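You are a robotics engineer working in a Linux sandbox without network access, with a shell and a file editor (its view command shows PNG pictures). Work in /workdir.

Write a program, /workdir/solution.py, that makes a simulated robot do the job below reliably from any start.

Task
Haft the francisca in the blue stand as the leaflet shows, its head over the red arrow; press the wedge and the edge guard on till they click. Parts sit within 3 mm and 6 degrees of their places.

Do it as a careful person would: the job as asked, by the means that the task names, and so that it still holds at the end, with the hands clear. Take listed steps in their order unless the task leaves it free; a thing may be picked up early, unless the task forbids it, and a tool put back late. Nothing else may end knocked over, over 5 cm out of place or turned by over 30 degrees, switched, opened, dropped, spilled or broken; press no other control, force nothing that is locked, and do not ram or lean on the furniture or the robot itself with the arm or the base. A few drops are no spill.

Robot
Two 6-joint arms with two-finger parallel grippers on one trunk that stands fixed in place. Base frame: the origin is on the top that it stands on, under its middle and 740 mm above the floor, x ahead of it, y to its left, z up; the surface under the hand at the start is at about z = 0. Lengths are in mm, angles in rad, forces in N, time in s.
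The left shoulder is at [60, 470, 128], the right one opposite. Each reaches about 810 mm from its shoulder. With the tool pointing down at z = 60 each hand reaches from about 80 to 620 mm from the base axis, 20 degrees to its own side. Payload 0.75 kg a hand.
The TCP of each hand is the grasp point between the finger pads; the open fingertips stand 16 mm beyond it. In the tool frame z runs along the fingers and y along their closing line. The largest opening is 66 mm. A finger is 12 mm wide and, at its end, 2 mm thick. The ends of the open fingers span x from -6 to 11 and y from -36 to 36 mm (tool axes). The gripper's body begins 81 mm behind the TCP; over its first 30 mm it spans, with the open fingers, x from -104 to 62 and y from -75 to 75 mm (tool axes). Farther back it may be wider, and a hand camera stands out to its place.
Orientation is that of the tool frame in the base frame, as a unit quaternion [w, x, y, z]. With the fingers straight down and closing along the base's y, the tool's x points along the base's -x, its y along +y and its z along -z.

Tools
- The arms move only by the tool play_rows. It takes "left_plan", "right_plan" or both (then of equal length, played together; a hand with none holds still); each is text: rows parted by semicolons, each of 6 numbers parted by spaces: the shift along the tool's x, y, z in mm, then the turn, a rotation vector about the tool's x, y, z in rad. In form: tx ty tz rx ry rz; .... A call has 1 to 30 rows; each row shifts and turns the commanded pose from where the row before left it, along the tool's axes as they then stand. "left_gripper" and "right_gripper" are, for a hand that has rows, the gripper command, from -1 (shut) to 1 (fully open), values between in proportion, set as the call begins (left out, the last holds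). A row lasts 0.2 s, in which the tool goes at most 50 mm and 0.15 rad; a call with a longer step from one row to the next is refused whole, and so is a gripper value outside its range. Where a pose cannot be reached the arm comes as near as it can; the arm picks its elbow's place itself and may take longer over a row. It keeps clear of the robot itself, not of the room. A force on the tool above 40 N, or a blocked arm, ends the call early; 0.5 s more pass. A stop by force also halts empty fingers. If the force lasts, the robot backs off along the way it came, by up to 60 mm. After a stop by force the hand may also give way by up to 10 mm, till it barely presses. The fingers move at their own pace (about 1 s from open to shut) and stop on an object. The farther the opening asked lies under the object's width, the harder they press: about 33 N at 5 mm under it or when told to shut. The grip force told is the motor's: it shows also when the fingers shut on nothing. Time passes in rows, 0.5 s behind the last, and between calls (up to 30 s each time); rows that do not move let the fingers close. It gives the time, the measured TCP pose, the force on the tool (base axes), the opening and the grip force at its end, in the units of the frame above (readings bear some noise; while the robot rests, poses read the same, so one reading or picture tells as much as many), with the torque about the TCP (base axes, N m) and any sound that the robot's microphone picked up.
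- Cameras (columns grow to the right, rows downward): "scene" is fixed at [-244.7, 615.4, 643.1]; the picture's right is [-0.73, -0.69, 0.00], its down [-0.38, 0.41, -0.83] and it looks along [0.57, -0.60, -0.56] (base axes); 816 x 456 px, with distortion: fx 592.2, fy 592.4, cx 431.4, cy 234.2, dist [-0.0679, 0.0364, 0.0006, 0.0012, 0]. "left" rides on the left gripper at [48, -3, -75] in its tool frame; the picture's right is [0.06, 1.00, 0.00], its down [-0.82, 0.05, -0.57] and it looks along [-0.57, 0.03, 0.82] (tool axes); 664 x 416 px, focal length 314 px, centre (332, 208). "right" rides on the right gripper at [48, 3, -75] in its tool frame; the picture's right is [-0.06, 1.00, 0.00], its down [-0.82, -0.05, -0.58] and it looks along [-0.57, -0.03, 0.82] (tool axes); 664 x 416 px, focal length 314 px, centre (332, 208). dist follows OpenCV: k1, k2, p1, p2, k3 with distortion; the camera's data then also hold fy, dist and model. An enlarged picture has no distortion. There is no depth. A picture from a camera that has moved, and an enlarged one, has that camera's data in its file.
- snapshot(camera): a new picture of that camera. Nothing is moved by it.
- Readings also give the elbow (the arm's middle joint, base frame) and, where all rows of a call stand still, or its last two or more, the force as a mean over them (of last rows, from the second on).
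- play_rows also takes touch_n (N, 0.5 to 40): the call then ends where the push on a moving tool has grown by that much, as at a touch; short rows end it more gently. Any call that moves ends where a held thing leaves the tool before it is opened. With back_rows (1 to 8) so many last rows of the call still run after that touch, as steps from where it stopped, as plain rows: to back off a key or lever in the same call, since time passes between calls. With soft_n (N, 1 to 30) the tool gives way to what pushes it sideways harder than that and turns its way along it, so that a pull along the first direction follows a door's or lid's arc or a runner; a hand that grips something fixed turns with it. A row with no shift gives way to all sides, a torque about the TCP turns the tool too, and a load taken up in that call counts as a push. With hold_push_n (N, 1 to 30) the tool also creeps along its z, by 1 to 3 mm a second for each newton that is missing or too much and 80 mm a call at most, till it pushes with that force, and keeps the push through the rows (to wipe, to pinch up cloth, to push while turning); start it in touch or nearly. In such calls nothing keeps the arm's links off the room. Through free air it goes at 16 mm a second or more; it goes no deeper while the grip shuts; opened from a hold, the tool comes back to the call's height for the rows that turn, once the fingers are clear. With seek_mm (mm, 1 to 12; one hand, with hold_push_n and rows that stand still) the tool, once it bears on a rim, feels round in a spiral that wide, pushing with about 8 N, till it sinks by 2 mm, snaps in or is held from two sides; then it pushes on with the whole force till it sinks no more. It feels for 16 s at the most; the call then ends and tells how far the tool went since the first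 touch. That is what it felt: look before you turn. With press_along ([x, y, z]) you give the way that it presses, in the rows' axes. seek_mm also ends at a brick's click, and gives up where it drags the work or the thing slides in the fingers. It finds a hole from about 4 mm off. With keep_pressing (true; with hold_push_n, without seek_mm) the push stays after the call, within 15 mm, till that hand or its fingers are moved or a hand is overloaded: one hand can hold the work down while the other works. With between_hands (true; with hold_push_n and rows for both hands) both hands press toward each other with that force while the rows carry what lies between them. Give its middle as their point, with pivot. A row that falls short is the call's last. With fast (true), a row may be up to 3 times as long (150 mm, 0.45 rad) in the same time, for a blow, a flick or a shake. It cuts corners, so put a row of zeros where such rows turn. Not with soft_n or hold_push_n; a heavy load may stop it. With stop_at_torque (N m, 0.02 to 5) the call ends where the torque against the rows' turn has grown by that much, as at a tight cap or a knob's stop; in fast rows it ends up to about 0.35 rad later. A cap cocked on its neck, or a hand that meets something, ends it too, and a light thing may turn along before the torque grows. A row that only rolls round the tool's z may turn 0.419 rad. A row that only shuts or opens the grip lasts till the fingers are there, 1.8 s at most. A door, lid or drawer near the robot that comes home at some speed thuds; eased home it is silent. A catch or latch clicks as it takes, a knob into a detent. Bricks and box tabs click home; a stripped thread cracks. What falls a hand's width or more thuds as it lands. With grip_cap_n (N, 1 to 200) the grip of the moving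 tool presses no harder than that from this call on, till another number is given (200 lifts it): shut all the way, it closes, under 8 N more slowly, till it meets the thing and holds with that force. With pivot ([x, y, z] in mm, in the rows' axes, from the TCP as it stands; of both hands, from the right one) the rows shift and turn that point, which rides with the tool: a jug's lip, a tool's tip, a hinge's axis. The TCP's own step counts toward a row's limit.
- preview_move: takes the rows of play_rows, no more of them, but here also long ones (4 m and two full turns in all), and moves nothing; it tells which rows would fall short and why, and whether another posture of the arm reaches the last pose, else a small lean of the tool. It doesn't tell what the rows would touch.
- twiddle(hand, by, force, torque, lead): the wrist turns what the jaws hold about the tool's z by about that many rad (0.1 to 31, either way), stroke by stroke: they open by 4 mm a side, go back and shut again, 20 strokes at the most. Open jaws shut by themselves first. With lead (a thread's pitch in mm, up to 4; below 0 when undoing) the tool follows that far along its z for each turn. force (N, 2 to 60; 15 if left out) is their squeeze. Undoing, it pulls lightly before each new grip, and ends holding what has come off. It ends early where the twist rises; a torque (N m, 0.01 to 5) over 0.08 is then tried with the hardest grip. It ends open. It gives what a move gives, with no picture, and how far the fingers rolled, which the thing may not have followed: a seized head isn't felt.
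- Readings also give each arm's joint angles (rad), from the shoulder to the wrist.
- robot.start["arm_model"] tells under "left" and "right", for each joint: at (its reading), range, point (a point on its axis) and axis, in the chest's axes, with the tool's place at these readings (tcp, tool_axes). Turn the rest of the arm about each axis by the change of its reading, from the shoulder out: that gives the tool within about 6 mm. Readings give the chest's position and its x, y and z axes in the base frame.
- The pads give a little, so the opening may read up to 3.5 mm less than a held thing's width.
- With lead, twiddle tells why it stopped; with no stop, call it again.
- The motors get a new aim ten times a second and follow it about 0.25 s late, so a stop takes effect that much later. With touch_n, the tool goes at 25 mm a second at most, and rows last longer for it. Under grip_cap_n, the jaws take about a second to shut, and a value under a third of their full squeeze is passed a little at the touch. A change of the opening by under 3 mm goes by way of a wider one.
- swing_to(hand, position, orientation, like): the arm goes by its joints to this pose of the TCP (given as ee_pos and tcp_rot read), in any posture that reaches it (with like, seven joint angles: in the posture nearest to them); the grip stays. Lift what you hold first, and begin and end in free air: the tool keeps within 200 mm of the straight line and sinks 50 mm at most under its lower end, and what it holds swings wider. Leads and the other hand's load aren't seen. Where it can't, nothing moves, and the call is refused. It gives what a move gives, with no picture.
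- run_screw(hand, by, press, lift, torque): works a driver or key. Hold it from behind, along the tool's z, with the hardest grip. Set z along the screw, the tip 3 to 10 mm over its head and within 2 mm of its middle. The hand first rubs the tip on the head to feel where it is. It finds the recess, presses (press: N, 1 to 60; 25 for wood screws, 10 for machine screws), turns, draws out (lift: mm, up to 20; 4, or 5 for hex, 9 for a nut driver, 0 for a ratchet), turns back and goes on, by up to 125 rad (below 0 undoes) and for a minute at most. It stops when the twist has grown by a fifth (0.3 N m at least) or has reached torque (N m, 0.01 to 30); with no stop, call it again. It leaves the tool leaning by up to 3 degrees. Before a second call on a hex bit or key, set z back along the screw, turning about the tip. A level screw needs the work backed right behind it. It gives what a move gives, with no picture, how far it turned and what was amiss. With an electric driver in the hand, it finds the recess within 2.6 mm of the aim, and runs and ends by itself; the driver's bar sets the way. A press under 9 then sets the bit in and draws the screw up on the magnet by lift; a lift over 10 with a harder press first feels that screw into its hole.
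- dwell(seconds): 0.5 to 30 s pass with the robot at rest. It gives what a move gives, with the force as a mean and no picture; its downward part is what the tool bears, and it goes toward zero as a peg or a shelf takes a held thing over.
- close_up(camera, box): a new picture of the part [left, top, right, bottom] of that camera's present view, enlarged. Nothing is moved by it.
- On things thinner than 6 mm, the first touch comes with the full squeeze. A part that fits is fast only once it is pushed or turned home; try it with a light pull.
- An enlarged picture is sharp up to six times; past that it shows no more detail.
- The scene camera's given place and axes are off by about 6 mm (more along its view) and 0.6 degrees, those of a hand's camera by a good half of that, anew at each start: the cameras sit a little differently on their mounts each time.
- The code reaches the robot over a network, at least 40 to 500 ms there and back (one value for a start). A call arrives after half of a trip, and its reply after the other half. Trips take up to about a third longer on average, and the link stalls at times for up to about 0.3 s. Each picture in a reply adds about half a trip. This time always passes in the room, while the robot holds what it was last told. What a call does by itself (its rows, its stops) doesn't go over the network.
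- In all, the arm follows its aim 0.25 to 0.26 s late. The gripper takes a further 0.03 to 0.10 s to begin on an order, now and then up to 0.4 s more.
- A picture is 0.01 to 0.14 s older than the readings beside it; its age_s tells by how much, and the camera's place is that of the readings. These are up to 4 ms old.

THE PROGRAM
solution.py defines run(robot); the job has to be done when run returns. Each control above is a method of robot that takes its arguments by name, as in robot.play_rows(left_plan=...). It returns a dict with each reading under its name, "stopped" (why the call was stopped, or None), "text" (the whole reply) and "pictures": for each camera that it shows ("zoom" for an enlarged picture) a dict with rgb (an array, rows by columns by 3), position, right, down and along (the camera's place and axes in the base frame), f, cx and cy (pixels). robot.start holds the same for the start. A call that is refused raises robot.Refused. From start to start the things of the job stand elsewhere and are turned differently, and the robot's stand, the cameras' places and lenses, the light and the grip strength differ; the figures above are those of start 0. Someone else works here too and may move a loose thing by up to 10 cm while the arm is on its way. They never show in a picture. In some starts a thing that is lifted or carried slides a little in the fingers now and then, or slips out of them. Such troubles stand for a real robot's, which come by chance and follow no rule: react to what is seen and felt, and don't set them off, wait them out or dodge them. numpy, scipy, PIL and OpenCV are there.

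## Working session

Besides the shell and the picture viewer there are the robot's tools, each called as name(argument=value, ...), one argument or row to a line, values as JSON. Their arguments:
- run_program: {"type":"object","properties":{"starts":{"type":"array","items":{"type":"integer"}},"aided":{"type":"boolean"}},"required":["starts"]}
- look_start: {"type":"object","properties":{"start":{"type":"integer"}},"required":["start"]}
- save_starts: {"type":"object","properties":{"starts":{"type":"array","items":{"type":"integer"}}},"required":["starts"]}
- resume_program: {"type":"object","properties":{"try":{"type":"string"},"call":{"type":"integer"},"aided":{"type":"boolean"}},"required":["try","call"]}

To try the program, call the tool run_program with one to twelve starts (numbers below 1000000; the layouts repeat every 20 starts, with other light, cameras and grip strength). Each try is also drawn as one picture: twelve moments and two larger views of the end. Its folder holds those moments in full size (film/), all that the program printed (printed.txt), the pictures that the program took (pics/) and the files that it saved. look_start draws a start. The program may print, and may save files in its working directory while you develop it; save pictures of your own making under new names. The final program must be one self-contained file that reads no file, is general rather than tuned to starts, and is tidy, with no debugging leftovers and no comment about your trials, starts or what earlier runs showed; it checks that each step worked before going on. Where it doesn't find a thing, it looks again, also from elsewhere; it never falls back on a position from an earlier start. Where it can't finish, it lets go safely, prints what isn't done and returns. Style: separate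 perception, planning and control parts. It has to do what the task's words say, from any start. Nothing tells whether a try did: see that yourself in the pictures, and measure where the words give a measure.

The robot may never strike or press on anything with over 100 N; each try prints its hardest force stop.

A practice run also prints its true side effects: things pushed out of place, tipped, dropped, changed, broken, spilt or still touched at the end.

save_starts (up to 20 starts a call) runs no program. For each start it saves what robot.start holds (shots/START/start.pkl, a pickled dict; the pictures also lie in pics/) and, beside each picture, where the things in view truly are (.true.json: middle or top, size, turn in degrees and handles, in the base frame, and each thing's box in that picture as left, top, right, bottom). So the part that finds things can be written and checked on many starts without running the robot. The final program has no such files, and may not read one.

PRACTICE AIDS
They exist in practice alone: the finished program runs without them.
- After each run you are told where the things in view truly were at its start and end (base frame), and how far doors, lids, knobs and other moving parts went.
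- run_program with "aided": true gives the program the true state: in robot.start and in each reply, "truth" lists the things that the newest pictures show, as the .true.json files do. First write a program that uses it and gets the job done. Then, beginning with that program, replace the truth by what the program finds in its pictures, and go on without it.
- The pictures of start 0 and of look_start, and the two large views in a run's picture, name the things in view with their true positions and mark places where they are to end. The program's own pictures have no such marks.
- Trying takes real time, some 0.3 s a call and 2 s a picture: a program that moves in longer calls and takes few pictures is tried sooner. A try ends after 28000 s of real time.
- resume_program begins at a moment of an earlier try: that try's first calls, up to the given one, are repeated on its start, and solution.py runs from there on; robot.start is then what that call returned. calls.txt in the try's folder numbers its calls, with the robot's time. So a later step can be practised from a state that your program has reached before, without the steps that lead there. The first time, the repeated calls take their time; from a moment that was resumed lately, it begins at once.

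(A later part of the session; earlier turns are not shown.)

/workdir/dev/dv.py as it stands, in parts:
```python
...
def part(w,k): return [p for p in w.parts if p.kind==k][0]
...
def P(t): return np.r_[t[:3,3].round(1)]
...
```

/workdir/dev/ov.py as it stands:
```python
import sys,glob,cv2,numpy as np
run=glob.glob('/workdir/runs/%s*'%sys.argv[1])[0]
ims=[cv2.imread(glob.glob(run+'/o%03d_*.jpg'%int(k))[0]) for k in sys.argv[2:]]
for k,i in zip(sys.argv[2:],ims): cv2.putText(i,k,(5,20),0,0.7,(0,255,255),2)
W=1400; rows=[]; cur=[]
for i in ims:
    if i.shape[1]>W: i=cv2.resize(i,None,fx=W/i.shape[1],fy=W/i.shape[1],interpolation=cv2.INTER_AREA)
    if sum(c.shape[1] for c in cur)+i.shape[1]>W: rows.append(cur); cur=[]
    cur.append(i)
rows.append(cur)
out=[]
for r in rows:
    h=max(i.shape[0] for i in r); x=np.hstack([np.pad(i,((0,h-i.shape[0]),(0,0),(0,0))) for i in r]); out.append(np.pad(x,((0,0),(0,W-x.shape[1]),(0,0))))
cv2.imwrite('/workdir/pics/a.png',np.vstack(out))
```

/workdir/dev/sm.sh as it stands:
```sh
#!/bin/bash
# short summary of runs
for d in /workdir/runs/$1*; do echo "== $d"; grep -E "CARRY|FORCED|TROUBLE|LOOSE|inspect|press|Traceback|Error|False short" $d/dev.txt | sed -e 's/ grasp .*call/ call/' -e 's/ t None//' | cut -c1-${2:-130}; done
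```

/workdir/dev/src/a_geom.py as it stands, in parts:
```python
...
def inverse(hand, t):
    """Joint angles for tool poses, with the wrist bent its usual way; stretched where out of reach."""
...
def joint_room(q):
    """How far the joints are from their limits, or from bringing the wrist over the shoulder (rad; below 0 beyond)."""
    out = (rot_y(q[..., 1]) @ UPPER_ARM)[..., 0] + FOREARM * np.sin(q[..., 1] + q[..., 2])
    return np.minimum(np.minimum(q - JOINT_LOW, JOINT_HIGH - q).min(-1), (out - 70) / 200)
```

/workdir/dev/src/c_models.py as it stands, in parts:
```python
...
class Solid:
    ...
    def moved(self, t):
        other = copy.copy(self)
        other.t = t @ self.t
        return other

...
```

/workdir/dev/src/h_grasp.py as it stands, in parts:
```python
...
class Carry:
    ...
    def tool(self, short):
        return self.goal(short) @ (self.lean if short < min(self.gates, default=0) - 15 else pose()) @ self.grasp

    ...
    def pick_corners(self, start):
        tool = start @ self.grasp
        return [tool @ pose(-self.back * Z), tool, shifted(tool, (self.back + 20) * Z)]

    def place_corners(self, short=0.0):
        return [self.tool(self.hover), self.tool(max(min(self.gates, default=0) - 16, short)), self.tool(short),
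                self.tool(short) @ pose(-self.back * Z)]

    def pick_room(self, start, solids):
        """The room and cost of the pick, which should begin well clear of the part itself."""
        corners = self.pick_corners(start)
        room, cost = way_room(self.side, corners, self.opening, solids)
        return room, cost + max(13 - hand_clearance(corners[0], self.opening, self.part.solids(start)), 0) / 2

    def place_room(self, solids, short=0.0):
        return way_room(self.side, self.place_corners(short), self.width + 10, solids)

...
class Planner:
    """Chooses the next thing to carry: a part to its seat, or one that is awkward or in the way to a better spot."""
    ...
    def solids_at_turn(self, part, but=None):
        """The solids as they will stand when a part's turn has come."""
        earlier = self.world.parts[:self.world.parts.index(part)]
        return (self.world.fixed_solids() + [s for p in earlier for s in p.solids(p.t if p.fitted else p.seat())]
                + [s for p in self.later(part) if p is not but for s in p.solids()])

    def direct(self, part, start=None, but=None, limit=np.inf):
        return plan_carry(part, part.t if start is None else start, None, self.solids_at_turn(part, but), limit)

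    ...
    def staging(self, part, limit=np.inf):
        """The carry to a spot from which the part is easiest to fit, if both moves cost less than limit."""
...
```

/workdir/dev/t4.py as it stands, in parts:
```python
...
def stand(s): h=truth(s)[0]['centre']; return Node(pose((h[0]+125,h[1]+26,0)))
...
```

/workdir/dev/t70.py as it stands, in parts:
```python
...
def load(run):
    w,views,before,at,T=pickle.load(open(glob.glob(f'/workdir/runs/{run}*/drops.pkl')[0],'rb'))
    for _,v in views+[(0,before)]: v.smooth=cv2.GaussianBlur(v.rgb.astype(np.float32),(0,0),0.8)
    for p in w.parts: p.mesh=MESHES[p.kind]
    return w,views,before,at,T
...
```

```bash
cd /workdir/dev; cat src/g_plan.py src/k_control.py src/i_search.py; ./sm.sh 047_start146 170
```

```text
# ======================================================================================
# Planning
# ======================================================================================

def finger_points():
    """Points on the finger at +y, as it stands when shut."""
    sections = [(16, -1, 8.8, 0, 1.3), (-34, -16, 19.3, 3.4, 21.7), (-49, -26, 32, 2.5, 26), (-81, -22, 25, 2.5, 26)]
    z, *limits = np.array(sections[::-1]).T
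    points = []
    for at in (16, 12, 8, 3, -2, -8, -14, -21, -28, -35, -42, -49, -59, -70):
        x0, x1, y0, y1 = (np.interp(at, z, limit) for limit in limits)
        points += [(x, y, at) for x in np.linspace(x0, x1, 3 if at > -25 else 4) for y in (y0, y1)]
    return np.array(points)


FINGER_POINTS = finger_points()
LINK_POINTS = [np.vstack([solid.surface(spacing) for solid in solids])
               for solids, spacing in ((UPPER_ARM_SOLIDS[1:], 45), (FOREARM_SOLIDS, 40), (GRIPPER_SOLIDS, 19))]
PART_POINTS = {kind: np.vstack([solid.surface(10) for solid in solids]) for kind, solids in SOLIDS.items()}
FAR = 30.0


def distances(points, solids, far=FAR):
    """Each point's least distance from the solids, up to far."""
    flat = points.reshape(-1, 3)
    least = np.full(len(flat), far)
    columns, low, high = np.ascontiguousarray(flat.T), flat.min(0), flat.max(0)
    for solid in solids:
        reach = np.abs(solid.t[:3, :3]) @ solid.half + far
        a, b = solid.t[:3, 3] - reach, solid.t[:3, 3] + reach
        if (a < high).all() and (b > low).all():
            near = np.nonzero((columns[2] < b[2]) & (columns[1] > a[1]) & (columns[1] < b[1])
                              & (columns[0] > a[0]) & (columns[0] < b[0]) & (columns[2] > a[2]))[0]
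            least[near] = np.minimum(least[near], solid.distance(flat[near]))
    return least.reshape(points.shape[:-1])


def clearance(points, solids, far=FAR):
    return distances(points, solids, far).min(-1)


def hand_clearance(tools, opening, solids, fine=False):
    """The room left round a hand. In fine work a little room at the finger tips counts for more."""
    finger = FINGER_POINTS + np.multiply.outer(opening, Y / 2)[..., None, :]
    gain = np.interp(FINGER_POINTS[:, 2], [-30, 12], [1.2, 4]) if fine else 1.0
    room = np.minimum(*((distances(apply(tools, finger * [1, s, 1]), solids) * gain).min(-1) for s in (1, -1)))
    return np.minimum(room, clearance(apply(tools, LINK_POINTS[2]), solids))


def arm_clearance(side, q, opening, solids, load=None, fine=False):
    """The room left round a whole arm, with the points of its load (tool axes), in these postures."""
    upper, fore, tool = arm_frames(side, q)
    links = np.concatenate([apply(upper, LINK_POINTS[0]), apply(fore, LINK_POINTS[1])], -2)
    room = np.minimum(hand_clearance(tool, opening, solids, fine), clearance(links, solids, FAR + 5) - 5)
    front = LINK_POINTS[2][LINK_POINTS[2][:, 2] > -150]
    if load is not None:
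        room = np.minimum(room, clearance(apply(tool, load), solids))
        front = np.vstack([front, load[::4]])
    own = np.minimum(clearance(apply(inv(fore) @ tool, front), FOREARM_SOLIDS[:2]) * 3,
                     clearance(apply(inv(upper) @ tool, front), UPPER_ARM_SOLIDS))
    return np.where(joint_room(q) < 0, -FAR, np.minimum(room, own))


def line(a, b, spacing=10.0):
    """Poses on the straight way from a to b, both included."""
    turn = log_rot(a[:3, :3].T @ b[:3, :3])
    count = int(max(np.linalg.norm(b[:3, 3] - a[:3, 3]), 200 * np.linalg.norm(turn)) / spacing) + 2
    return np.array([pose(a[:3, 3] + s * (b[:3, 3] - a[:3, 3]), a[:3, :3] @ exp_rot(s * turn))
                     for s in np.linspace(0, 1, count)])


def joint_line(a, b, spacing=0.05):
    return np.linspace(a, b, int(np.abs((b - a) * [1, 1, 0.8, 0.5, 0.5, 0.4]).max() / spacing) + 2)


def smooth(q):
    """Whether the joints follow a row of near poses without a leap or a limit."""
    return joint_room(q).min() >= 0 and np.abs(np.diff(q, axis=0)).max(initial=0) < 0.22


class Router:
    """Finds a way of one arm, in its joints, that keeps clear of the solids."""

    MARGIN = 27.0
    SHIFTS = np.array([np.outer(np.arange(0, 161, 10), unit(d)) for d in itertools.product((-1, 0, 1), repeat=3) if any(d)])

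    def __init__(self, side, opening, solids, load=None):
        self.room = functools.partial(arm_clearance, side, opening=opening, solids=solids, load=load)
        self.side, self.random = side, np.random.default_rng(0)

    def free(self, a, b):
        """Whether a leg keeps the margin, which shrinks to the room that there is at the way's ends."""
        for spacing, leeway in ((0.05, 1), (0.015, 3)):
            q = joint_line(a, b, spacing)
            rooms = self.room(q)
            need = np.min([room - leeway + 60 * np.abs(q - end).max(1) for end, room in self.ends], 0)
            if (rooms < np.minimum(need, self.margin - leeway + 1)).any():
                return False
            if rooms.min() > 15:
                break
        return True

    def route(self, start, goal):
        if self.room(goal[None])[0] < -5:
            return None
        start = np.clip(start, JOINT_LOW, JOINT_HIGH)
        for self.margin, legs in ((self.MARGIN, 0), (16.0, 0), (16.0, 3)):
            out, into = self.way_out(start, legs), self.way_out(goal, legs)[::-1]
            a, b = out[-1], into[0]
            self.ends = list(zip((a, b), self.room(np.array([a, b]))))
            corners = [a, b] if self.free(a, b) else self.search(a, b)
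            if corners:
                corners = out[:-1] + self.shorten(corners) + into[1:]
                return np.vstack([joint_line(a, b) for a, b in zip(corners, corners[1:])])
        return None

    def way_out(self, q, legs):
        """Postures that lead from a tight spot to more room, in straight legs that lose hardly any."""
        path = [q]
        for _ in range(legs or 2 * int(self.room(q[None])[0] < 10)):
            ways = inverse(self.side, shifted(forward(self.side, path[-1]), self.SHIFTS))
            rooms = self.room(ways.reshape(-1, 6)).reshape(ways.shape[:2])
            able = np.minimum.accumulate(rooms, 1) > rooms[:, :1] - 1.5
            able &= np.maximum.accumulate(np.abs(np.diff(ways, axis=1, prepend=ways[:, :1])).max(2), 1) < 0.22
            merit = np.where(able, np.minimum(rooms, self.MARGIN), -np.inf) - 0.05 * np.arange(rooms.shape[1])
            k, steps = np.unravel_index(merit.argmax(), merit.shape)
            path += list(ways[k, 1:steps + 1])
        return path

    def search(self, start, goal):
        """Grows a tree from either end, at first by lifting and backing the hand, till they meet."""
        trees = [[[start]], [[goal]]]
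        hints = [(k, inverse(self.side, shifted(t, up * Z - back * t[:3, 2])))
                 for up, back in ((90, 0), (40, 70), (180, 40), (0, 120), (260, 0))
                 for k, t in enumerate(forward(self.side, np.array([start, goal])))]
        for n in range(400):
            k, q = hints[n] if n < len(hints) else (n % 2, None)
            branch = trees[k][0]
            if q is None:
                branch = trees[k][self.random.integers(len(trees[k]))]
                q = branch[-1] + self.random.normal(size=6) * [0.35, 0.3, 0.35, 0.7, 0.5, 0.7]
            q = np.clip(q, JOINT_LOW, JOINT_HIGH)
            if self.room(q[None])[0] < self.margin or not self.free(branch[-1], q):
                continue
            trees[k].append(branch + [q])
            for other in sorted(trees[1 - k], key=lambda path: np.abs(path[-1] - q).sum())[:3]:
                if self.free(q, other[-1]):
                    return (trees[k][-1] + other[::-1])[::1 - 2 * k]
        return None

    def shorten(self, corners):
        kept, i = [corners[0]], 0
        while i < len(corners) - 1:
            i = next(j for j in range(len(corners) - 1, i, -1) if j == i + 1 or self.free(corners[i], corners[j]))
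            kept.append(corners[i])
        return kept


# ======================================================================================
# Control
# ======================================================================================

class Trouble(Exception):
    """A step did not work."""


class Joints:
    """How far each soft joint's aim has to lie from the angle that is wanted of it."""

    SAG = np.array([0, 0.62, 0.6, 0.8, 0.36, 0]) * DEG / 300
    LOAD = np.array([0, 0.51, 0.5, 1.6, 1.3, 0]) * DEG / 300
    FRICTION = np.array([0.3, 0.12, 0.17, 0.12, 0.12, 0.31]) * DEG
    WEIGHT = {"head": 1.0, "haft": 0.25}

    def __init__(self, state):
        self.state, self.bias, self.drag, self.lead = state, np.zeros(6), np.zeros(6), np.zeros(6)

    def aim(self, q, lead):
        """The aim for angles q, with lead (-1 to 1) the way in which each joint is to overcome its friction."""
        side, held = self.state.side, self.state.held
        _, fore, tool = arm_frames(side, q)
        slopes = jacobian(side, q)
        elbow, wrist = (slopes[2] + cross(slopes[3:].T, point - tool[:3, 3])[:, 2]
                        for point in (fore[:3, 3], tool[:3, 3] - HAND_LENGTH * tool[:3, 2]))
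        lever = np.r_[0, 0.6 * wrist[1:3] + 0.4 * slopes[2, 1:3] + [0.35 * elbow[1], 0], slopes[2, 3:]]
        sag = self.SAG * lever + self.LOAD * slopes[2] * (self.WEIGHT.get(held.kind, 0) if held else 0)
        return q + sag + self.bias + lead * np.maximum(self.FRICTION + 0.5 * np.abs(sag) + self.drag, 0)

    def aims(self, path):
        keep = np.exp(-np.abs(path[-1] - self.state.q).max() / 0.5)
        self.bias, self.drag, at, aims = self.bias * keep, self.drag * keep, self.state.q, []
        for q in path:
            moves = (np.abs(q - at) > 0.08 * DEG) | ((q - at) * self.lead > 0)
            self.lead, at = np.where(moves, np.sign(q - at), 0), np.where(moves, q, at)
            aims.append(self.aim(at, self.lead))
        return aims

    def learn(self, wanted):
        short = np.abs(self.lead) * np.clip(wanted - self.state.q, -DEG, DEG)
        self.bias += 0.5 * short
        self.drag += 0.3 * short * self.lead


class Arm:
    """Drives one arm so that its tool truly gets where it is sent."""

    def __init__(self, robot, world, side):
        self.robot, self.world, self.side, self.state = robot, world, side, world.arms[side]
        self.joints = Joints(self.state)
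        self.aim, self.aim_known = self.joints.aim(self.state.q, 0), False

    def note(self, reply):
        self.world.update(reply)
        self.world.sounds += re.findall(r"[a-z]+", str(reply.get("heard") or ""))
        return reply

    def anchor(self):
        """Tells the robot the commanded pose outright, which a stop leaves known only roughly."""
        if not self.aim_known:
            t, q = forward(self.side, self.aim), self.aim
            x, y, z, w = Rotation.from_matrix(t[:3, :3]).as_quat()
            with contextlib.suppress(self.robot.Refused):
                self.note(self.robot.swing_to(hand=self.side, position=t[:3, 3].tolist(), orientation=[w, x, y, z],
                                              like=[*q[:2].tolist(), 0.0, *q[2:].tolist()]))
                self.aim_known = True

    def play(self, aims, speed):
        """Sends joint aims as rows of at most this length."""
        dense = np.vstack([joint_line(a, b, 0.01)[1:] for a, b in zip([self.aim, *aims], aims)])
        tools = forward(self.side, np.vstack([self.aim, dense]))
        shifts = np.linalg.norm(np.diff(tools[:, :3, 3], axis=0), axis=1)
        turns = Rotation.from_matrix(np.swapaxes(tools[:-1, :3, :3], 1, 2) @ tools[1:, :3, :3]).magnitude()
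        way = np.cumsum(np.maximum(shifts / speed, turns / min(0.11, speed / 250)))
        marks = np.unique(np.r_[np.searchsorted(way, np.arange(1, way[-1])), len(way) - 1])
        marks = np.r_[marks, marks[-1], marks[-1]]
        for k in range(0, len(marks), 30):
            q = np.vstack([self.aim, dense[marks[k:k + 30]]])
            t = forward(self.side, q)
            rows = ";".join(" ".join("%.5f" % v for v in gap(a, b)) for a, b in zip(t, t[1:]))
            reply = self.note(self.robot.play_rows(**{self.side + "_plan": rows}))
            self.aim = q[-1]
            if reply["stopped"] or "out of reach" in reply["text"]:
                self.aim, self.aim_known = self.joints.aim(self.state.q, 0), False
                raise Trouble("the %s arm was stopped: %s" % (self.side, reply["stopped"] or "out of reach"))
            if self.state.held and self.state.width < SHUT:
                raise Trouble("the %s has slipped out of the fingers" % self.state.held.kind)

    def follow(self, tools, speed, free=True):
        """Takes the tool through true poses. In free air the joints' ways are learnt from where it ends."""
        path = self.state.calibration.joints(np.asarray(tools))
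        self.play(self.joints.aims(path), speed)
        if free:
            self.joints.learn(path[-1])

    def go(self, t, speed=15.0, free=True):
        """Moves the tool straight to t."""
        self.follow(line(self.state.t, t)[1:], speed, free)

    def settle(self, t, mm=1.0, tries=3):
        """Corrects the tool's pose till it is this near to t."""
        for _ in range(tries):
            shift, turn = distance(self.state.t, t)
            if shift > mm or turn > mm * DEG:
                self.go(t, 8.0)

    def relax(self):
        """Leaves the arm where it is, pressing on nothing."""
        self.joints.lead = np.zeros(6)
        self.play([self.joints.aim(self.state.q, 0)], 8.0)

    def grip(self, opening):
        command = float(np.clip(2 * opening / OPEN - 1, -1, 1))
        self.note(self.robot.play_rows(**{self.side + "_plan": "0 0 0 0 0 0", self.side + "_gripper": command}))

    def obstacles(self):
        return self.world.solids(but=[self.state.held]) + self.world.arms[OTHER[self.side]].solids()

    def route(self, t):
        state, held = self.state, self.state.held
        load = apply(held.node.t, PART_POINTS[held.kind]) if held else None
        return Router(self.side, state.width, self.obstacles(), load).route(state.posture, inverse(self.side, t))

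    def travel(self, *goals):
        """Takes the tool to the first of the goals to which there is a clear way."""
        q = next((q for q in map(self.route, goals) if q is not None), None)
        if q is None:
            raise Trouble("the %s arm finds no clear way" % self.side)
        self.anchor()
        self.follow(forward(self.side, q[1:]), 22.0 if self.state.held else 36.0)

    def park(self, place=PARKS[0]):
        if distance(self.state.t, park_tool(self.side, *place))[0] > 60:
            self.travel(park_tool(self.side, *place))
        if self.state.width < OPEN - 5 and not self.state.held:
            self.grip(OPEN)


def make_room(arms, side):
    """Gets the other arm out of this one's way, if need be by parking this one first."""
    try:
        arms[OTHER[side]].park()
    except Trouble:
        arms[side].park()
        arms[OTHER[side]].park()


PARKS = ((370, 10, 350), (360, 55, 370), (200, 3, 330))
UNSEEN_THINGS, UNSEEN_LEAFLET = Solid(-100, 700, -600, 600, 0, 105), Solid(290, 700, -600, 600, 0, 275)


def watch_tools(arm, carry, solids, across=None):
    """Tool poses from which the idle hand sees a part go in: along the closing line unless across another one."""
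    sights = [carry.mouth(carry.goal(gate)).mean(0) for gate in carry.gates]
    ghosts = [solid for tool in [*line(carry.tool(carry.hover), carry.tool(0), 60), carry.place_corners()[-1]]
              for solid in arm_solids(carry.side, tool, OPEN / 2)]
    along = carry.tool(0)[:3, 1] if across is None else None
    return viewpoints(arm, sights, solids + ghosts, across, along, rise=0.45 * (carry.part.kind in TUBES))


def raised_tool(arm):
    """A pose above everything on the table, as straight above the tool as the joints allow."""
    home = unit((SHOULDER[arm.side] - arm.t[:3, 3]) * [1, 1, 0])
    tools = shifted(arm.t, np.outer(np.arange(0, 200, 10), home) + (335 - arm.t[2, 3]) * Z)
    return tools[np.argmax(joint_room(inverse(arm.side, tools)) > 0)]


def park_tool(side, reach, heading, height):
    """A pose above the things on the table, at a heading (degrees) from the shoulder toward the other arm."""
    turn = SIDE[side] * heading * DEG
    return pose(SHOULDER[side] * [1, 1, 0] + rot_z(turn) @ [reach, 0, height], tool_rot(turn, 80 * DEG))


def calibration_tools(arm, stand):
    """For each of some unlike postures, tool poses from which the stand is in view."""
    sign = SIDE[arm.side]
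    return [camera_tools(arm, stand[:3, 3] + [-20, -sign * aside, 0], (350, 300, 260), [pitch * DEG],
                         sign * np.array([heading, heading + 15, heading - 15]) * DEG)
            for heading, pitch, aside in ((60, 95, 0), (15, 75, 0), (100, 65, 0), (60, 105, 170))]


class Coverage:
    """How much each spot of the table still needs to be looked at."""

    def __init__(self, world, middle, radius):
        grid = np.array([(x, y, 20.0) for x in range(-60, 661, 30) for y in range(-570, 571, 30)])
        self.spots = grid[distances(grid, world.fixed_solids()) > 5]
        self.need = np.exp(-(np.linalg.norm(self.spots - middle, axis=1) / radius) ** 4)

    def worth(self, eyes):
        """How good a look at each spot a camera at each of these places can have."""
        rays = eyes[:, None] - self.spots
        ranges = np.linalg.norm(rays, axis=2)
        return np.clip((750 - ranges) / 300, 0, 1) * np.clip(rays[..., 2] / ranges * 2.5 - 0.8, 0, 1)

    def mark(self, view, bodies):
        self.need *= 1 - 0.85 * self.worth(view.t[None, :3, 3])[0] * view.shows(self.spots, bodies, 15)

    def tools(self, arm, solids):
        """The tool poses from which a hand's camera sees most of what is needed, and how much that is."""
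        places = np.array(list(itertools.product(range(40, 541, 70), range(-490, 491, 70), (220, 300))), float)
        out = places - SHOULDER[arm.side]
        tools = np.vstack([pose(places, tool_rot(np.arctan2(out[:, 1], out[:, 0]), pitch * DEG, roll * DEG))
                           for pitch in (70, 90, 110) for roll in (-60, 0, 60)])
        tools = tools[joint_room(inverse(arm.side, tools)) > 0.1]
        cameras = tools @ arm.mount.t
        local = apply(inv(cameras), self.spots)
        u, v = np.moveaxis(local[..., :2] / np.maximum(local[..., 2:], 1), -1, 0)
        free = (np.abs(v) < 0.58) & (np.abs(u) < np.where(v < -0.3, 0.95, 0.33 + 0.35 * v))
        gain = (free * self.worth(cameras[:, :3, 3])) @ self.need
        best = np.argsort(-gain)[:80]
        best = best[arm_clearance(arm.side, inverse(arm.side, tools[best]), OPEN, solids) > 25][:6]
        return list(tools[best]), gain[best].max(initial=0)
== /workdir/runs/047_start146
  !! TROUBLE the right arm finds no clear way call 35
CARRY haft right cost 1.1 spot None w 30 open 52 back 50 call 43
  FORCED MISS ['haft', [0, 6, 0]]
  LOOSE short 59.5 off 6.7 turn 1.5 -> False short 58.3 off 7.2 turn 1.5
  advance 48.0 False short 58.3 off 7.2 turn 1.5 [-1.4 -9.4  4.8]
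  press 2 short -0.1 off 1.6 turn 0.3 [-1.4  1.5  4.9] []
  inspect True short -0.1 off 0.1 turn 0.4 twists [-0.2]
CARRY ring right cost 2.2 spot None w 29 open 51 back 50 call 92
  FORCED MISS ['ring', [7, 0, 0]]
  LOOSE short 243.1 off 2.7 turn 1.9 -> True short 232.1 off 0.2 turn 0.2
  press 2 short -0.3 off 2.0 turn 0.8 [-3.3 -5.7  8.9] []
  inspect True short -0.2 off 0.4 turn 3.9 twists [-0.1  3.7]
CARRY grip left cost 5.4 spot None w 37 open 59 back 28 call 154
CARRY grip left cost 8.3 spot None w 37 open 59 back 28 call 159
  !! TROUBLE the grip does not lie in the fingers as it should call 179
  !! TROUBLE there is no spot for the grip call 182
  !! TROUBLE there is no spot for the grip call 183
  press 68 short 36.2 off 1.2 turn 0.7 [-1.1  6.5  8.6] []
  !! TROUBLE the left arm was stopped: stopped in row 5 (left hand): the force on the tool passed its limit at 45 N (the readings are from after the stop); the commanded 
  !! TROUBLE the left arm finds no clear way call 255
  !! TROUBLE the left arm finds no clear way call 255
  !! TROUBLE the left arm finds no clear way call 255
  !! TROUBLE the left arm finds no clear way call 255
  !! TROUBLE the left arm finds no clear way call 255
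  !! TROUBLE the left arm finds no clear way call 255
  !! TROUBLE the left arm finds no clear way call 255
```

```bash
cd /workdir/dev; cat full.py | head -150; cat t91.py; cat t98.py; sed -n '/CARRY grip left cost 5.4/,$p' /workdir/runs/047_start146/dev.txt | cut -c1-220 | head -60; ls /workdir/runs/047_start146 | head -80
```

```text
"""dev runner: the real job with logging"""
from dv import *
import lib,traceback
LOG=None; N=[0]; T0=time.time(); LIMIT=2700
def log(*a): print(*a,file=LOG,flush=True)
def wrap(cls,name,before=None,after=None):
    f=getattr(cls,name)
    def g(self,*a,**k):
        ctx=before(self,*a,**k) if before else None
        r=f(self,*a,**k)
        if after: after(self,r,ctx,*a,**k)
        return r
    setattr(cls,name,g)
def pic(name,views,bodies,w):
    ims=[overlay(v,bodies,w.known_parts()+w.fixtures,count=200) for v in views]; N[0]+=1
    ims=[cv2.resize(i,(664,416),interpolation=cv2.INTER_AREA) for i in ims]
    if len(ims)>2: ims=[np.vstack([a,b]) for a,b in zip(ims[:2],ims[2:]+[0*ims[0]])]
    cv2.imwrite('o%03d_%s.jpg'%(N[0],name),np.hstack(ims)[:,:,::-1]); return N[0]
def ms(c): a,b,t=c.miss(); return 'short %.1f off %.1f turn %.1f'%(a,b,t/DEG)
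TR={}
def tr(r,p):
    """estimate less truth"""
    c=apply(p.t,p.mesh.middle); T=[t for t in r.last.get('truth',[]) if p.kind==t['name'].split()[-1]]
    if not T: return ''
    t=min(T,key=lambda t:np.linalg.norm(c-t['centre'])); y=np.arctan2(p.t[1,0],p.t[0,0])/DEG; tilt=angle_between(p.t[:3,2],Z*np.sign(p.t[2,2]))/DEG
    return 'E%s y%.0f t%.0f/%s'%((c-t['centre']).round(1),(y-t['yaw']+90)%180-90,tilt,t['tilt'])
def instrument(r):
    def m_after(e,f,ctx,views,bodies,nodes):
        if not nodes: return
        k=pic(bodies[0].kind,views,bodies+e.world.fixtures,e.world)
        log('   fit',k,*['%s %s %s'%(b.kind,np.array([f.support(b,v) for v in views]),tr(r,b)) for b,t in zip(bodies,ctx[0]) if not b.fitted or b is bodies[0].base],'L %.2f'%likeness(f,bodies[0],e.world.bodies()),'arm',*['%.1f/%.1f'%(distance(t,a.t)[0],distance(t,a.t)[1]/DEG) for a,t in zip(e.world.arms.values(),ctx[1]) if a.node in f.free])
    wrap(Eyes,'measure',lambda e,v,b,n:([x.t for x in b],[a.t for a in e.world.arms.values()]),m_after)
    bl0=lib.blind_line
    def bl(fit,views,part,bases,point,way):
        x=bl0(fit,views,part,bases,point,way); log('   blind',x,[(round(fit.found(v,[part],point,120)),round(fit.found(v,bases,point,70))) for v in views]); return x
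    lib.blind_line=bl
    wrap(Eyes,'locate_hand',lambda e,s,v:e.world.arms[s].t,lambda e,x,c,s,v:log('  locate',s,x,G(c,e.world.arms[s].t)))
    wrap(Finder,'identify',None,lambda f,x,c,paint,pt,v:log('  identify',paint,pt.round(),len(v),x))
    wrap(Survey,'search',None,lambda s,x,c:log(' found',*['\n    %s %s %s'%(p.kind,P(p.t),tr(r,p)) for p in s.world.parts if not p.fitted and p.kind not in PLACES],'stand',P(s.world.stand.t),'call',r.n))
    wrap(Arm,'travel',lambda a,*g:r.n,lambda a,x,c,*g:log('  travel',a.side,P(a.state.t).round(),'err %.1f'%min(distance(t,a.state.t)[0] for t in g),'call',r.n))
    def h_before(h):
        c=h.carry; log('CARRY',h.part.kind,h.side,'cost %.1f'%c.cost,'spot',None if c.spot is None else P(c.spot),'w %.0f open %.0f back %.0f'%(c.width,c.opening,c.back),'grasp',P(c.grasp),'call',r.n,'t',r.last.get('clock'))
    wrap(Handler,'run',h_before)
    wrap(Handler,'take',lambda h:h.part.t@h.carry.grasp,lambda h,x,c:log('  take',G(c,h.arm.state.t),'width',h.arm.state.width))
    def ch(h,x,c,v): log('   hold',pic('hold',v,[h.part],h.world) if len(v)==1 else '',round(likeness(Fit(v,[h.part],[],(1.2,),h.world.bodies()),h.part,h.world.bodies()),2),G(c,h.part.t),h.arm.state.width,tr(r,h.part))
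    wrap(Handler,'check_hold',lambda h,v:h.part.t,ch)
    wrap(Handler,'measure',None,lambda h,x,c,g:log('  measure gate',g,ms(h.carry),'lean %.0f'%(distance(pose(),h.carry.lean)[1]/DEG)))
    wrap(Handler,'advance',None,lambda h,x,c,e,s:log('  advance',e,x,ms(h.carry),h.arm.state.force))
    wrap(Handler,'work_loose',lambda h,s:ms(h.carry),lambda h,x,c,s:log('  LOOSE',c,'->',x,ms(h.carry)))
    wrap(Handler,'press',lambda h,*a:r.n,lambda h,x,c,*a:log('  press',r.n-c,ms(h.carry),h.arm.state.force,h.world.sounds))
    wrap(Handler,'inspect',None,lambda h,x,c:log('  inspect',x,ms(h.carry),'twists',np.array([p.twist()/DEG for p in h.world.fitted_parts()+[h.part]]).round(1)))
    wrap(Handler,'align',lambda h,g:r.n,lambda h,x,c,g:log('  aligned',r.n-c,ms(h.carry)))
    def adv(j):
        j.k=getattr(j,'k',0)+1
        if time.time()-T0>LIMIT: raise KeyboardInterrupt
        pickle.dump((j.k,r.n,j.world,j.eyes.samples,j.prepared,{h:(a.joints,a.aim,a.aim_known) for h,a in j.arms.items()},r.start['pictures'] if 0 else {c:{**p,'rgb':np.zeros_like(p['rgb'])} for c,p in r.start['pictures'].items()}),open('state%02d.pkl'%j.k,'wb')); log('STATE',j.k,'call',r.n)
    wrap(Job,'advance',adv)
    def att(j,action):
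        def f():
            try: action()
            except Trouble: raise
            except Exception: log(traceback.format_exc()); print('EXC'); raise
        return att0(j,f)
    att0=Job.attempt; Job.attempt=att
    tinit=Trouble.__init__
    def ti(self,*a): log('  !! TROUBLE',*a,'call',r.n); Exception.__init__(self,*a)
    Trouble.__init__=ti
def forced_drops(r):
    lay=layout_of(r.start['truth']) if r.start.get('truth') else -1; plan=json.load(open('/workdir/dev/drop.json')) if os.path.exists('/workdir/dev/drop.json') else {}
    todo=list(plan.get(str(lay),[])); log('cwd',os.getcwd(),'layout',lay,'drops',todo); travel=Arm.travel
    def tv(a,*goals):
        held=a.state.held
        hit=[d for d in todo if held and d[0]==held.kind]
        if not hit: return travel(a,*goals)
        todo.remove(hit[0]); q=a.route(goals[0]); n=int(len(q)*hit[0][1])
        if n>1: a.follow(forward(a.side,q[1:n+1]),22.)
        log('  FORCED DROP',held.kind,P(held.t)); a.grip(a.state.width+14); a.robot.dwell(seconds=0.5); a.grip(0)
        raise Trouble('the %s was let fall'%held.kind)
    Arm.travel=tv
def forced_misses(r):
    lay=layout_of(r.start['truth']) if r.start.get('truth') else -1; plan=json.load(open('/workdir/dev/miss.json')) if os.path.exists('/workdir/dev/miss.json') else {}
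    todo=list(plan.get(str(lay),[])); align=Handler.align
    def al(h,gate):
        align(h,gate); p=h.part
        hit=[d for d in todo if d[0]==p.kind]
        if not hit: return
        todo.remove(hit[0]); t=shifted(p.t,-np.array(hit[0][1],float)); p.node.t=inv(h.arm.state.t)@t; h.carry.grasp=inv(p.node.t)
        log('  FORCED MISS',hit[0]); h.arm.go(h.carry.tool(gate+7),5.0)
    Handler.align=al
def main(robot):
    global LOG,T0
    T0=time.time()
    os.system('cp -r /workdir/dev/src src'); LOG=open('dev.txt','w'); r=Rec(robot); instrument(r); forced_drops(r); forced_misses(r); t0=time.time(); c0=time.process_time()
    resume=open('/workdir/dev/resume.txt').read().strip() if os.path.exists('/workdir/dev/resume.txt') else ''
    try:
        if resume:
            k,n,w,samples,prep,arms,lens=pickle.load(open(resume,'rb')); r.n=n; r.start=dict(r.start,pictures=lens)
            w.keep_outs=WIDE_KEEP_OUTS; w.walls=[x.moved(w.stand.t) for x in WALLS]; j=Job.__new__(Job); j.k=k-1; j.world=w; j.eyes=Eyes(r,w); j.eyes.samples=samples; j.arms={h:Arm(r,w,h) for h in HANDS}; j.prepared=prep
            for h,a in j.arms.items(): a.joints,a.aim,a.aim_known=arms[h]
            j.survey=Survey(w,j.eyes,j.arms); j.survey.calibrated=True; j.troubles=collections.Counter(); j.planner=Planner(w)
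            lib.Job=lambda robot:j
        lib.run(r)
    except BaseException: traceback.print_exc(file=sys.stdout)
    print('calls',r.n,'real',round(time.time()-t0),'cpu',round(time.process_time()-c0))
from dv import *
class One:
    def snapshot(s,**k): return s.d
    close_up=snapshot
def replay(run,st,upto):
    run=glob.glob(f'/workdir/runs/{run}*')[0]
    k,n,w,samples,prep,arms,lens=pickle.load(open(f'{run}/state{int(st):02d}.pkl','rb')); L=readlog(run+'/log.pkl')
    for p in w.parts: p.mesh=MESHES[p.kind]
    r=One(); r.start={'pictures':lens}; e=Eyes(r,w); e.samples=samples
    for m,kk,d in L[n+1:upto]:
        if m not in('snapshot','close_up'): w.update(d)
    r.d=withrgb(L[upto][2]); return w,e,e.view(L[upto][1]['camera']),L
if __name__=='__main__':
    w,e,v,L=replay('043_start112',7,277); p=part(w,'head'); a=w.arms['right']
    print(P(w.stand.t),log_rot(w.stand.t[:3,:3])/DEG,np.sqrt(np.diag(np.linalg.inv(a.node.info)))/[1,1,1,DEG,DEG,DEG], G(w.stand.t@PLACES['head'],p.t))
    ims=[overlay(v,[p]+w.fixtures,w.bodies(),count=500)]
    t=a.t; print(e.locate_hand('right',v),G(t,a.t)); ims.append(overlay(v,[p]+w.fixtures,w.bodies(),count=500))
    f=e.measure([v],[p],[p.node]); print(G(t,a.t),f.support(p),likeness(f,p,w.bodies())); ims.append(overlay(v,[p]+w.fixtures,w.bodies(),count=500))
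    sheet([cv2.dilate(i,np.ones((2,2))) for i in ims],3)
from dv import *
import collections
for run,st in (('044_start135',int(sys.argv[1])),('044_start138',int(sys.argv[2]))):
    k,n,w,*_=pickle.load(open(f'/workdir/runs/{run}/state{st:02d}.pkl','rb')); p=part(w,'head'); p.known=True; p.mesh=MESHES["head"]; w.walls=[x.moved(w.stand.t) for x in WALLS]; pl=Planner(w); S=pl.solids_at_turn(p)
    print(run,n,P(w.stand.t),P(p.t),p.t[:3,:3].round(2).T, P(w.leaflet.t))
    tools,widths,costs=grasps('head'); zc=np.abs(tools[:,2,1])>0.9; print(len(tools),zc.sum())
    for side in HANDS:
        for i in np.nonzero(zc)[0]:
            t=p.t@tools[i]
            if t[2,2]>-0.1: continue
            g=p.seat()@tools[i]; h=p.seat(p.gates[0]+30)@tools[i]
            r=[joint_room(inverse(side,x)) for x in (t,g,h)]
            if min(r)>-0.05: print(side,tools[i][:3,2].round(2),tools[i][:3,1].round(0),P(tools[i]).round(0),np.round(r,2),'pick',hand_clearance(t[None],widths[i:i+1]+10,S,True).round(1),'seat',hand_clearance(g[None],widths[i:i+1]+10,S,True).round(1))
CARRY grip left cost 5.4 spot None w 37 open 59 back 28 grasp [-2.1 -7.7 21.5] call 154 t None
  travel right [ 423. -406.  352.] err 2.3 call 155
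  travel left [345.  96.  57.] err 1.2 call 158
   fit 18 grip [0.69] E[ 0.1  1.4 -0.3] y-0 t90/90 L 0.98 arm 0.8/0.6
STATE 4 call 159
CARRY grip left cost 8.3 spot None w 37 open 59 back 28 grasp [-2.1 -7.7  3.5] call 159 t None
  travel left [432.  20.  51.] err 1.2 call 161
   fit 19 grip [0.85] E[0.8 0.5 0.1] y-0 t90/90 L 1.18 arm 1.0/0.2
   fit 20 grip [0.84] E[0.9 0.6 0.1] y-0 t90/90 L 1.16 arm 0.2/0.1
  take [ 1.1  2.8  0.7 -0.6  0.4 -0.4] width 35.5
   hold 21 1.07 [-3.3  0.5  0.8  0.2 -0.3 -0.1] 35.5 E[0.9 0.1 0.1] y-0 t90/90
  travel left [306. -19. 348.] err 3.7 call 173
  travel right [ 263. -199.  329.] err 1.4 call 174
  locate right True [-0.  -0.4 -0.6  0.1 -0.   0. ]
   hold  0.89 [-0.4 -2.2 -0.8 -0.4  0.  -0.1] 35.5 E[-0.4  0.4 -0.1] y-0 t1/1
   fit 22 grip [0.56 0.78 0.72] E[-1.9  0.9 -0.6] y-1 t1/1 haft [0.   0.61 0.68] E[-0.3  1.1 -0.2] y1 t0/0 L 0.95 arm 0.5/0.5 1.3/0.2
   blind None [(119, 0), (81, 129), (212, 92)]
  !! TROUBLE the grip does not lie in the fingers as it should call 179
  travel right [ 423. -405.  350.] err 1.6 call 182
  !! TROUBLE there is no spot for the grip call 182
  !! TROUBLE there is no spot for the grip call 183
  press 68 short 36.2 off 1.2 turn 0.7 [-1.1  6.5  8.6] []
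STATE 5 call 254
  !! TROUBLE the left arm was stopped: stopped in row 5 (left hand): the force on the tool passed its limit at 45 N (the readings are from after the stop); the commanded pose is now the measured one call 255
STATE 6 call 255
  !! TROUBLE the left arm finds no clear way call 255
STATE 7 call 255
  !! TROUBLE the left arm finds no clear way call 255
STATE 8 call 255
  !! TROUBLE the left arm finds no clear way call 255
STATE 9 call 255
  !! TROUBLE the left arm finds no clear way call 255
STATE 10 call 255
  !! TROUBLE the left arm finds no clear way call 255
  !! TROUBLE the left arm finds no clear way call 255
  !! TROUBLE the left arm finds no clear way call 255
calls.txt
dev.txt
film
film.png
log.pkl
o001_haft.jpg
o002_haft.jpg
o003_hold.jpg
o004_haft.jpg
o005_haft.jpg
o006_haft.jpg
o007_haft.jpg
o008_ring.jpg
o009_ring.jpg
o010_ring.jpg
o011_hold.jpg
o012_ring.jpg
o013_ring.jpg
o014_ring.jpg
o015_ring.jpg
o016_ring.jpg
o017_ring.jpg
o018_grip.jpg
o019_grip.jpg
o020_grip.jpg
o021_hold.jpg
o022_grip.jpg
pics
printed.txt
solution.py
src
state01.pkl
state02.pkl
state03.pkl
state04.pkl
state05.pkl
state06.pkl
state07.pkl
state08.pkl
state09.pkl
state10.pkl
```

```bash
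cd /workdir/dev; cat dv.py | head -60; cat > t102.py <<'E'
from dv import *
run='/workdir/runs/047_start146'
for st in (3,4):
    k,n,w,*_=pickle.load(open(f'{run}/state{st:02d}.pkl','rb')); w.walls=[x.moved(w.stand.t) for x in WALLS]
    for p in w.parts: p.mesh=MESHES[p.kind]
    p=part(w,'grip'); pl=Planner(w); S=pl.solids_at_turn(p)
    print(st,n,P(w.stand.t),P(p.t),p.t[:3,:3].round(2).T,p.moves)
    t0=time.time(); c=pl.direct(p); print('direct',c.cost,c.side,c.grasp.round(2),'pick',c.pick_room(p.t@c.symmetry,S),'place',c.place_room(S),c.tool(0)[:3,2].round(2),time.time()-t0)
    print(joint_room(inverse(c.side,np.array(c.place_corners()))),joint_room(inverse(c.side,np.array(c.pick_corners(p.t@c.symmetry)))))
    s=pl.staging(p); print('staging',s and (s.cost,s.side,P(s.spot)),time.time()-t0)
    if s: print(pl.direct(p,s.spot).cost)
E
python t102.py; python ov.py 047_start146 19 20 21 22
```

```text
"""dev helpers"""
from lib import *
import lib,time
KIND={'haft':'haft','ring':'ring','grip':'grip','collar':'collar','head':'head','wedge':'wedge','guard':'guard'}
def part(w,k): return [p for p in w.parts if p.kind==k][0]
def from_truth(w,T):
    h=[t for t in T if 'haft' in t['name']][0]['centre']; w.stand.t=pose(np.array(h)+[120,26,-25]); w.walls=[x.moved(w.stand.t) for x in WALLS]
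    for k in PLACES: part(w,k).put(w.stand.t@PLACES[k],mm=2,deg=4)
    rings=[w.parts[1],w.parts[3]]
    for t in T:
        k=t['name'].split()[-1]
        if k=='leaflet': w.leaflet=Body(LEAFLET,Node(pose(t['centre'][:2]+[0],rot_z(t['yaw']*DEG))))
        elif k not in PLACES:
            p=rings.pop(0) if k=='ring' else part(w,k); p.put(pose(t['centre'],rot_z(t['yaw']*DEG)@rot_x(t['tilt']*DEG)),mm=2,deg=4)
class Rec:
    """records calls for replay"""
    def __init__(s,robot):
        s.r=robot; s.start=robot.start; s.Refused=robot.Refused; s.f=open('log.pkl','wb'); s.n=0; s.put('start',{},robot.start)
    def put(s,n,k,r):
        d=dict(r); d['pictures']={c:{**{a:b for a,b in p.items() if a!='rgb'},'png':cv2.imencode('.png',p['rgb'])[1]} for c,p in d.get('pictures',{}).items()}
        pickle.dump((n,k,d),s.f); s.f.flush(); s.last=r
    def __getattr__(s,n):
        def f(**k):
            r=getattr(s.r,n)(**k); s.n+=1; s.put(n,k,r); return r
        return f
def readlog(path):
    f=open(path,'rb'); L=[]
    while True:
        try: n,k,d=pickle.load(f)
        except EOFError: return L
        L.append((n,k,d))
def withrgb(d):
    d=dict(d); d['pictures']={c:{**p,'rgb':cv2.imdecode(p['png'],1)} for c,p in d['pictures'].items()}; return d
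def save(name,im): cv2.imwrite(name+'.png',im[:,:,::-1])
def P(t): return np.r_[t[:3,3].round(1)]
def G(a,b): g=gap(a,b); return np.r_[g[:3],g[3:]/DEG].round(1)

def full(s):
    """union of the things listed beside the three start pictures"""
    T=[]
    for c in ('scene','left','right'):
        for t in json.load(open(f'/workdir/shots/{s%20}/pics/000_{c}.true.json'))['things']:
            if not any(t['name']==u['name'] and t['centre']==u['centre'] for u in T): T.append(t)
    return T
def layout_of(T):
    key=lambda T:{t['name']:t['centre'] for t in T if 'ring' not in t['name']}
    a=key(T); return min(range(20),key=lambda s: np.mean([np.abs(np.array(a[k])-v).sum() for k,v in key(full(s)).items() if k in a]))
def alltruth(T): return full(layout_of(T))
def loadviews(run):
    w,out,T=pickle.load(open(f'/workdir/runs/{run}/views.pkl','rb'))
    for t,v in out: v.smooth=cv2.GaussianBlur(v.rgb.astype(np.float32),(0,0),0.8)
    for p in w.parts: p.mesh=MESHES[p.kind]; p.paint=p.mesh.paint[0]
    return w,out,T
3 154 [315.8 -18.8   0. ] [428.4  17.5  15.1] [[-0.15  0.97  0.17]
 [ 0.03 -0.17  0.99]
 [ 0.99  0.15  0.  ]] 0
direct 5.442956308043676 left [[ 0.   -0.97  0.26 -2.07]
 [ 0.    0.26  0.97 -7.73]
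 [-1.    0.    0.   21.5 ]
 [ 0.    0.    0.    1.  ]] pick (np.float64(15.53735885936193), np.float64(1.390273542056675)) place (np.float64(11.884768646348665), np.float64(1.019205225608556)) [ 0.97 -0.26  0.  ] 3.1393892765045166
[0.75 0.75 0.42 0.41] [0.11 0.15 0.01]
staging None 19.14894437789917
4 159 [315.8 -18.8   0. ] [428.1  17.4  14.7] [[ 0.15 -0.97 -0.21]
 [-0.03  0.21 -0.98]
 [ 0.99  0.15 -0.  ]] 0
direct 8.310374894965356 left [[ 0.   -0.97  0.26 -2.07]
 [ 0.    0.26  0.97 -7.73]
 [-1.    0.    0.    3.5 ]
 [ 0.    0.    0.    1.  ]] pick (np.float64(20.64544279788447), np.float64(0.817136357391167)) place (np.float64(4.164143401682553), np.float64(5.059760997195745)) [ 0.97 -0.26  0.  ] 1.0288255214691162
[0.75 0.72 0.38 0.37] [0.13 0.18 0.05]
staging None 21.814908504486084
```

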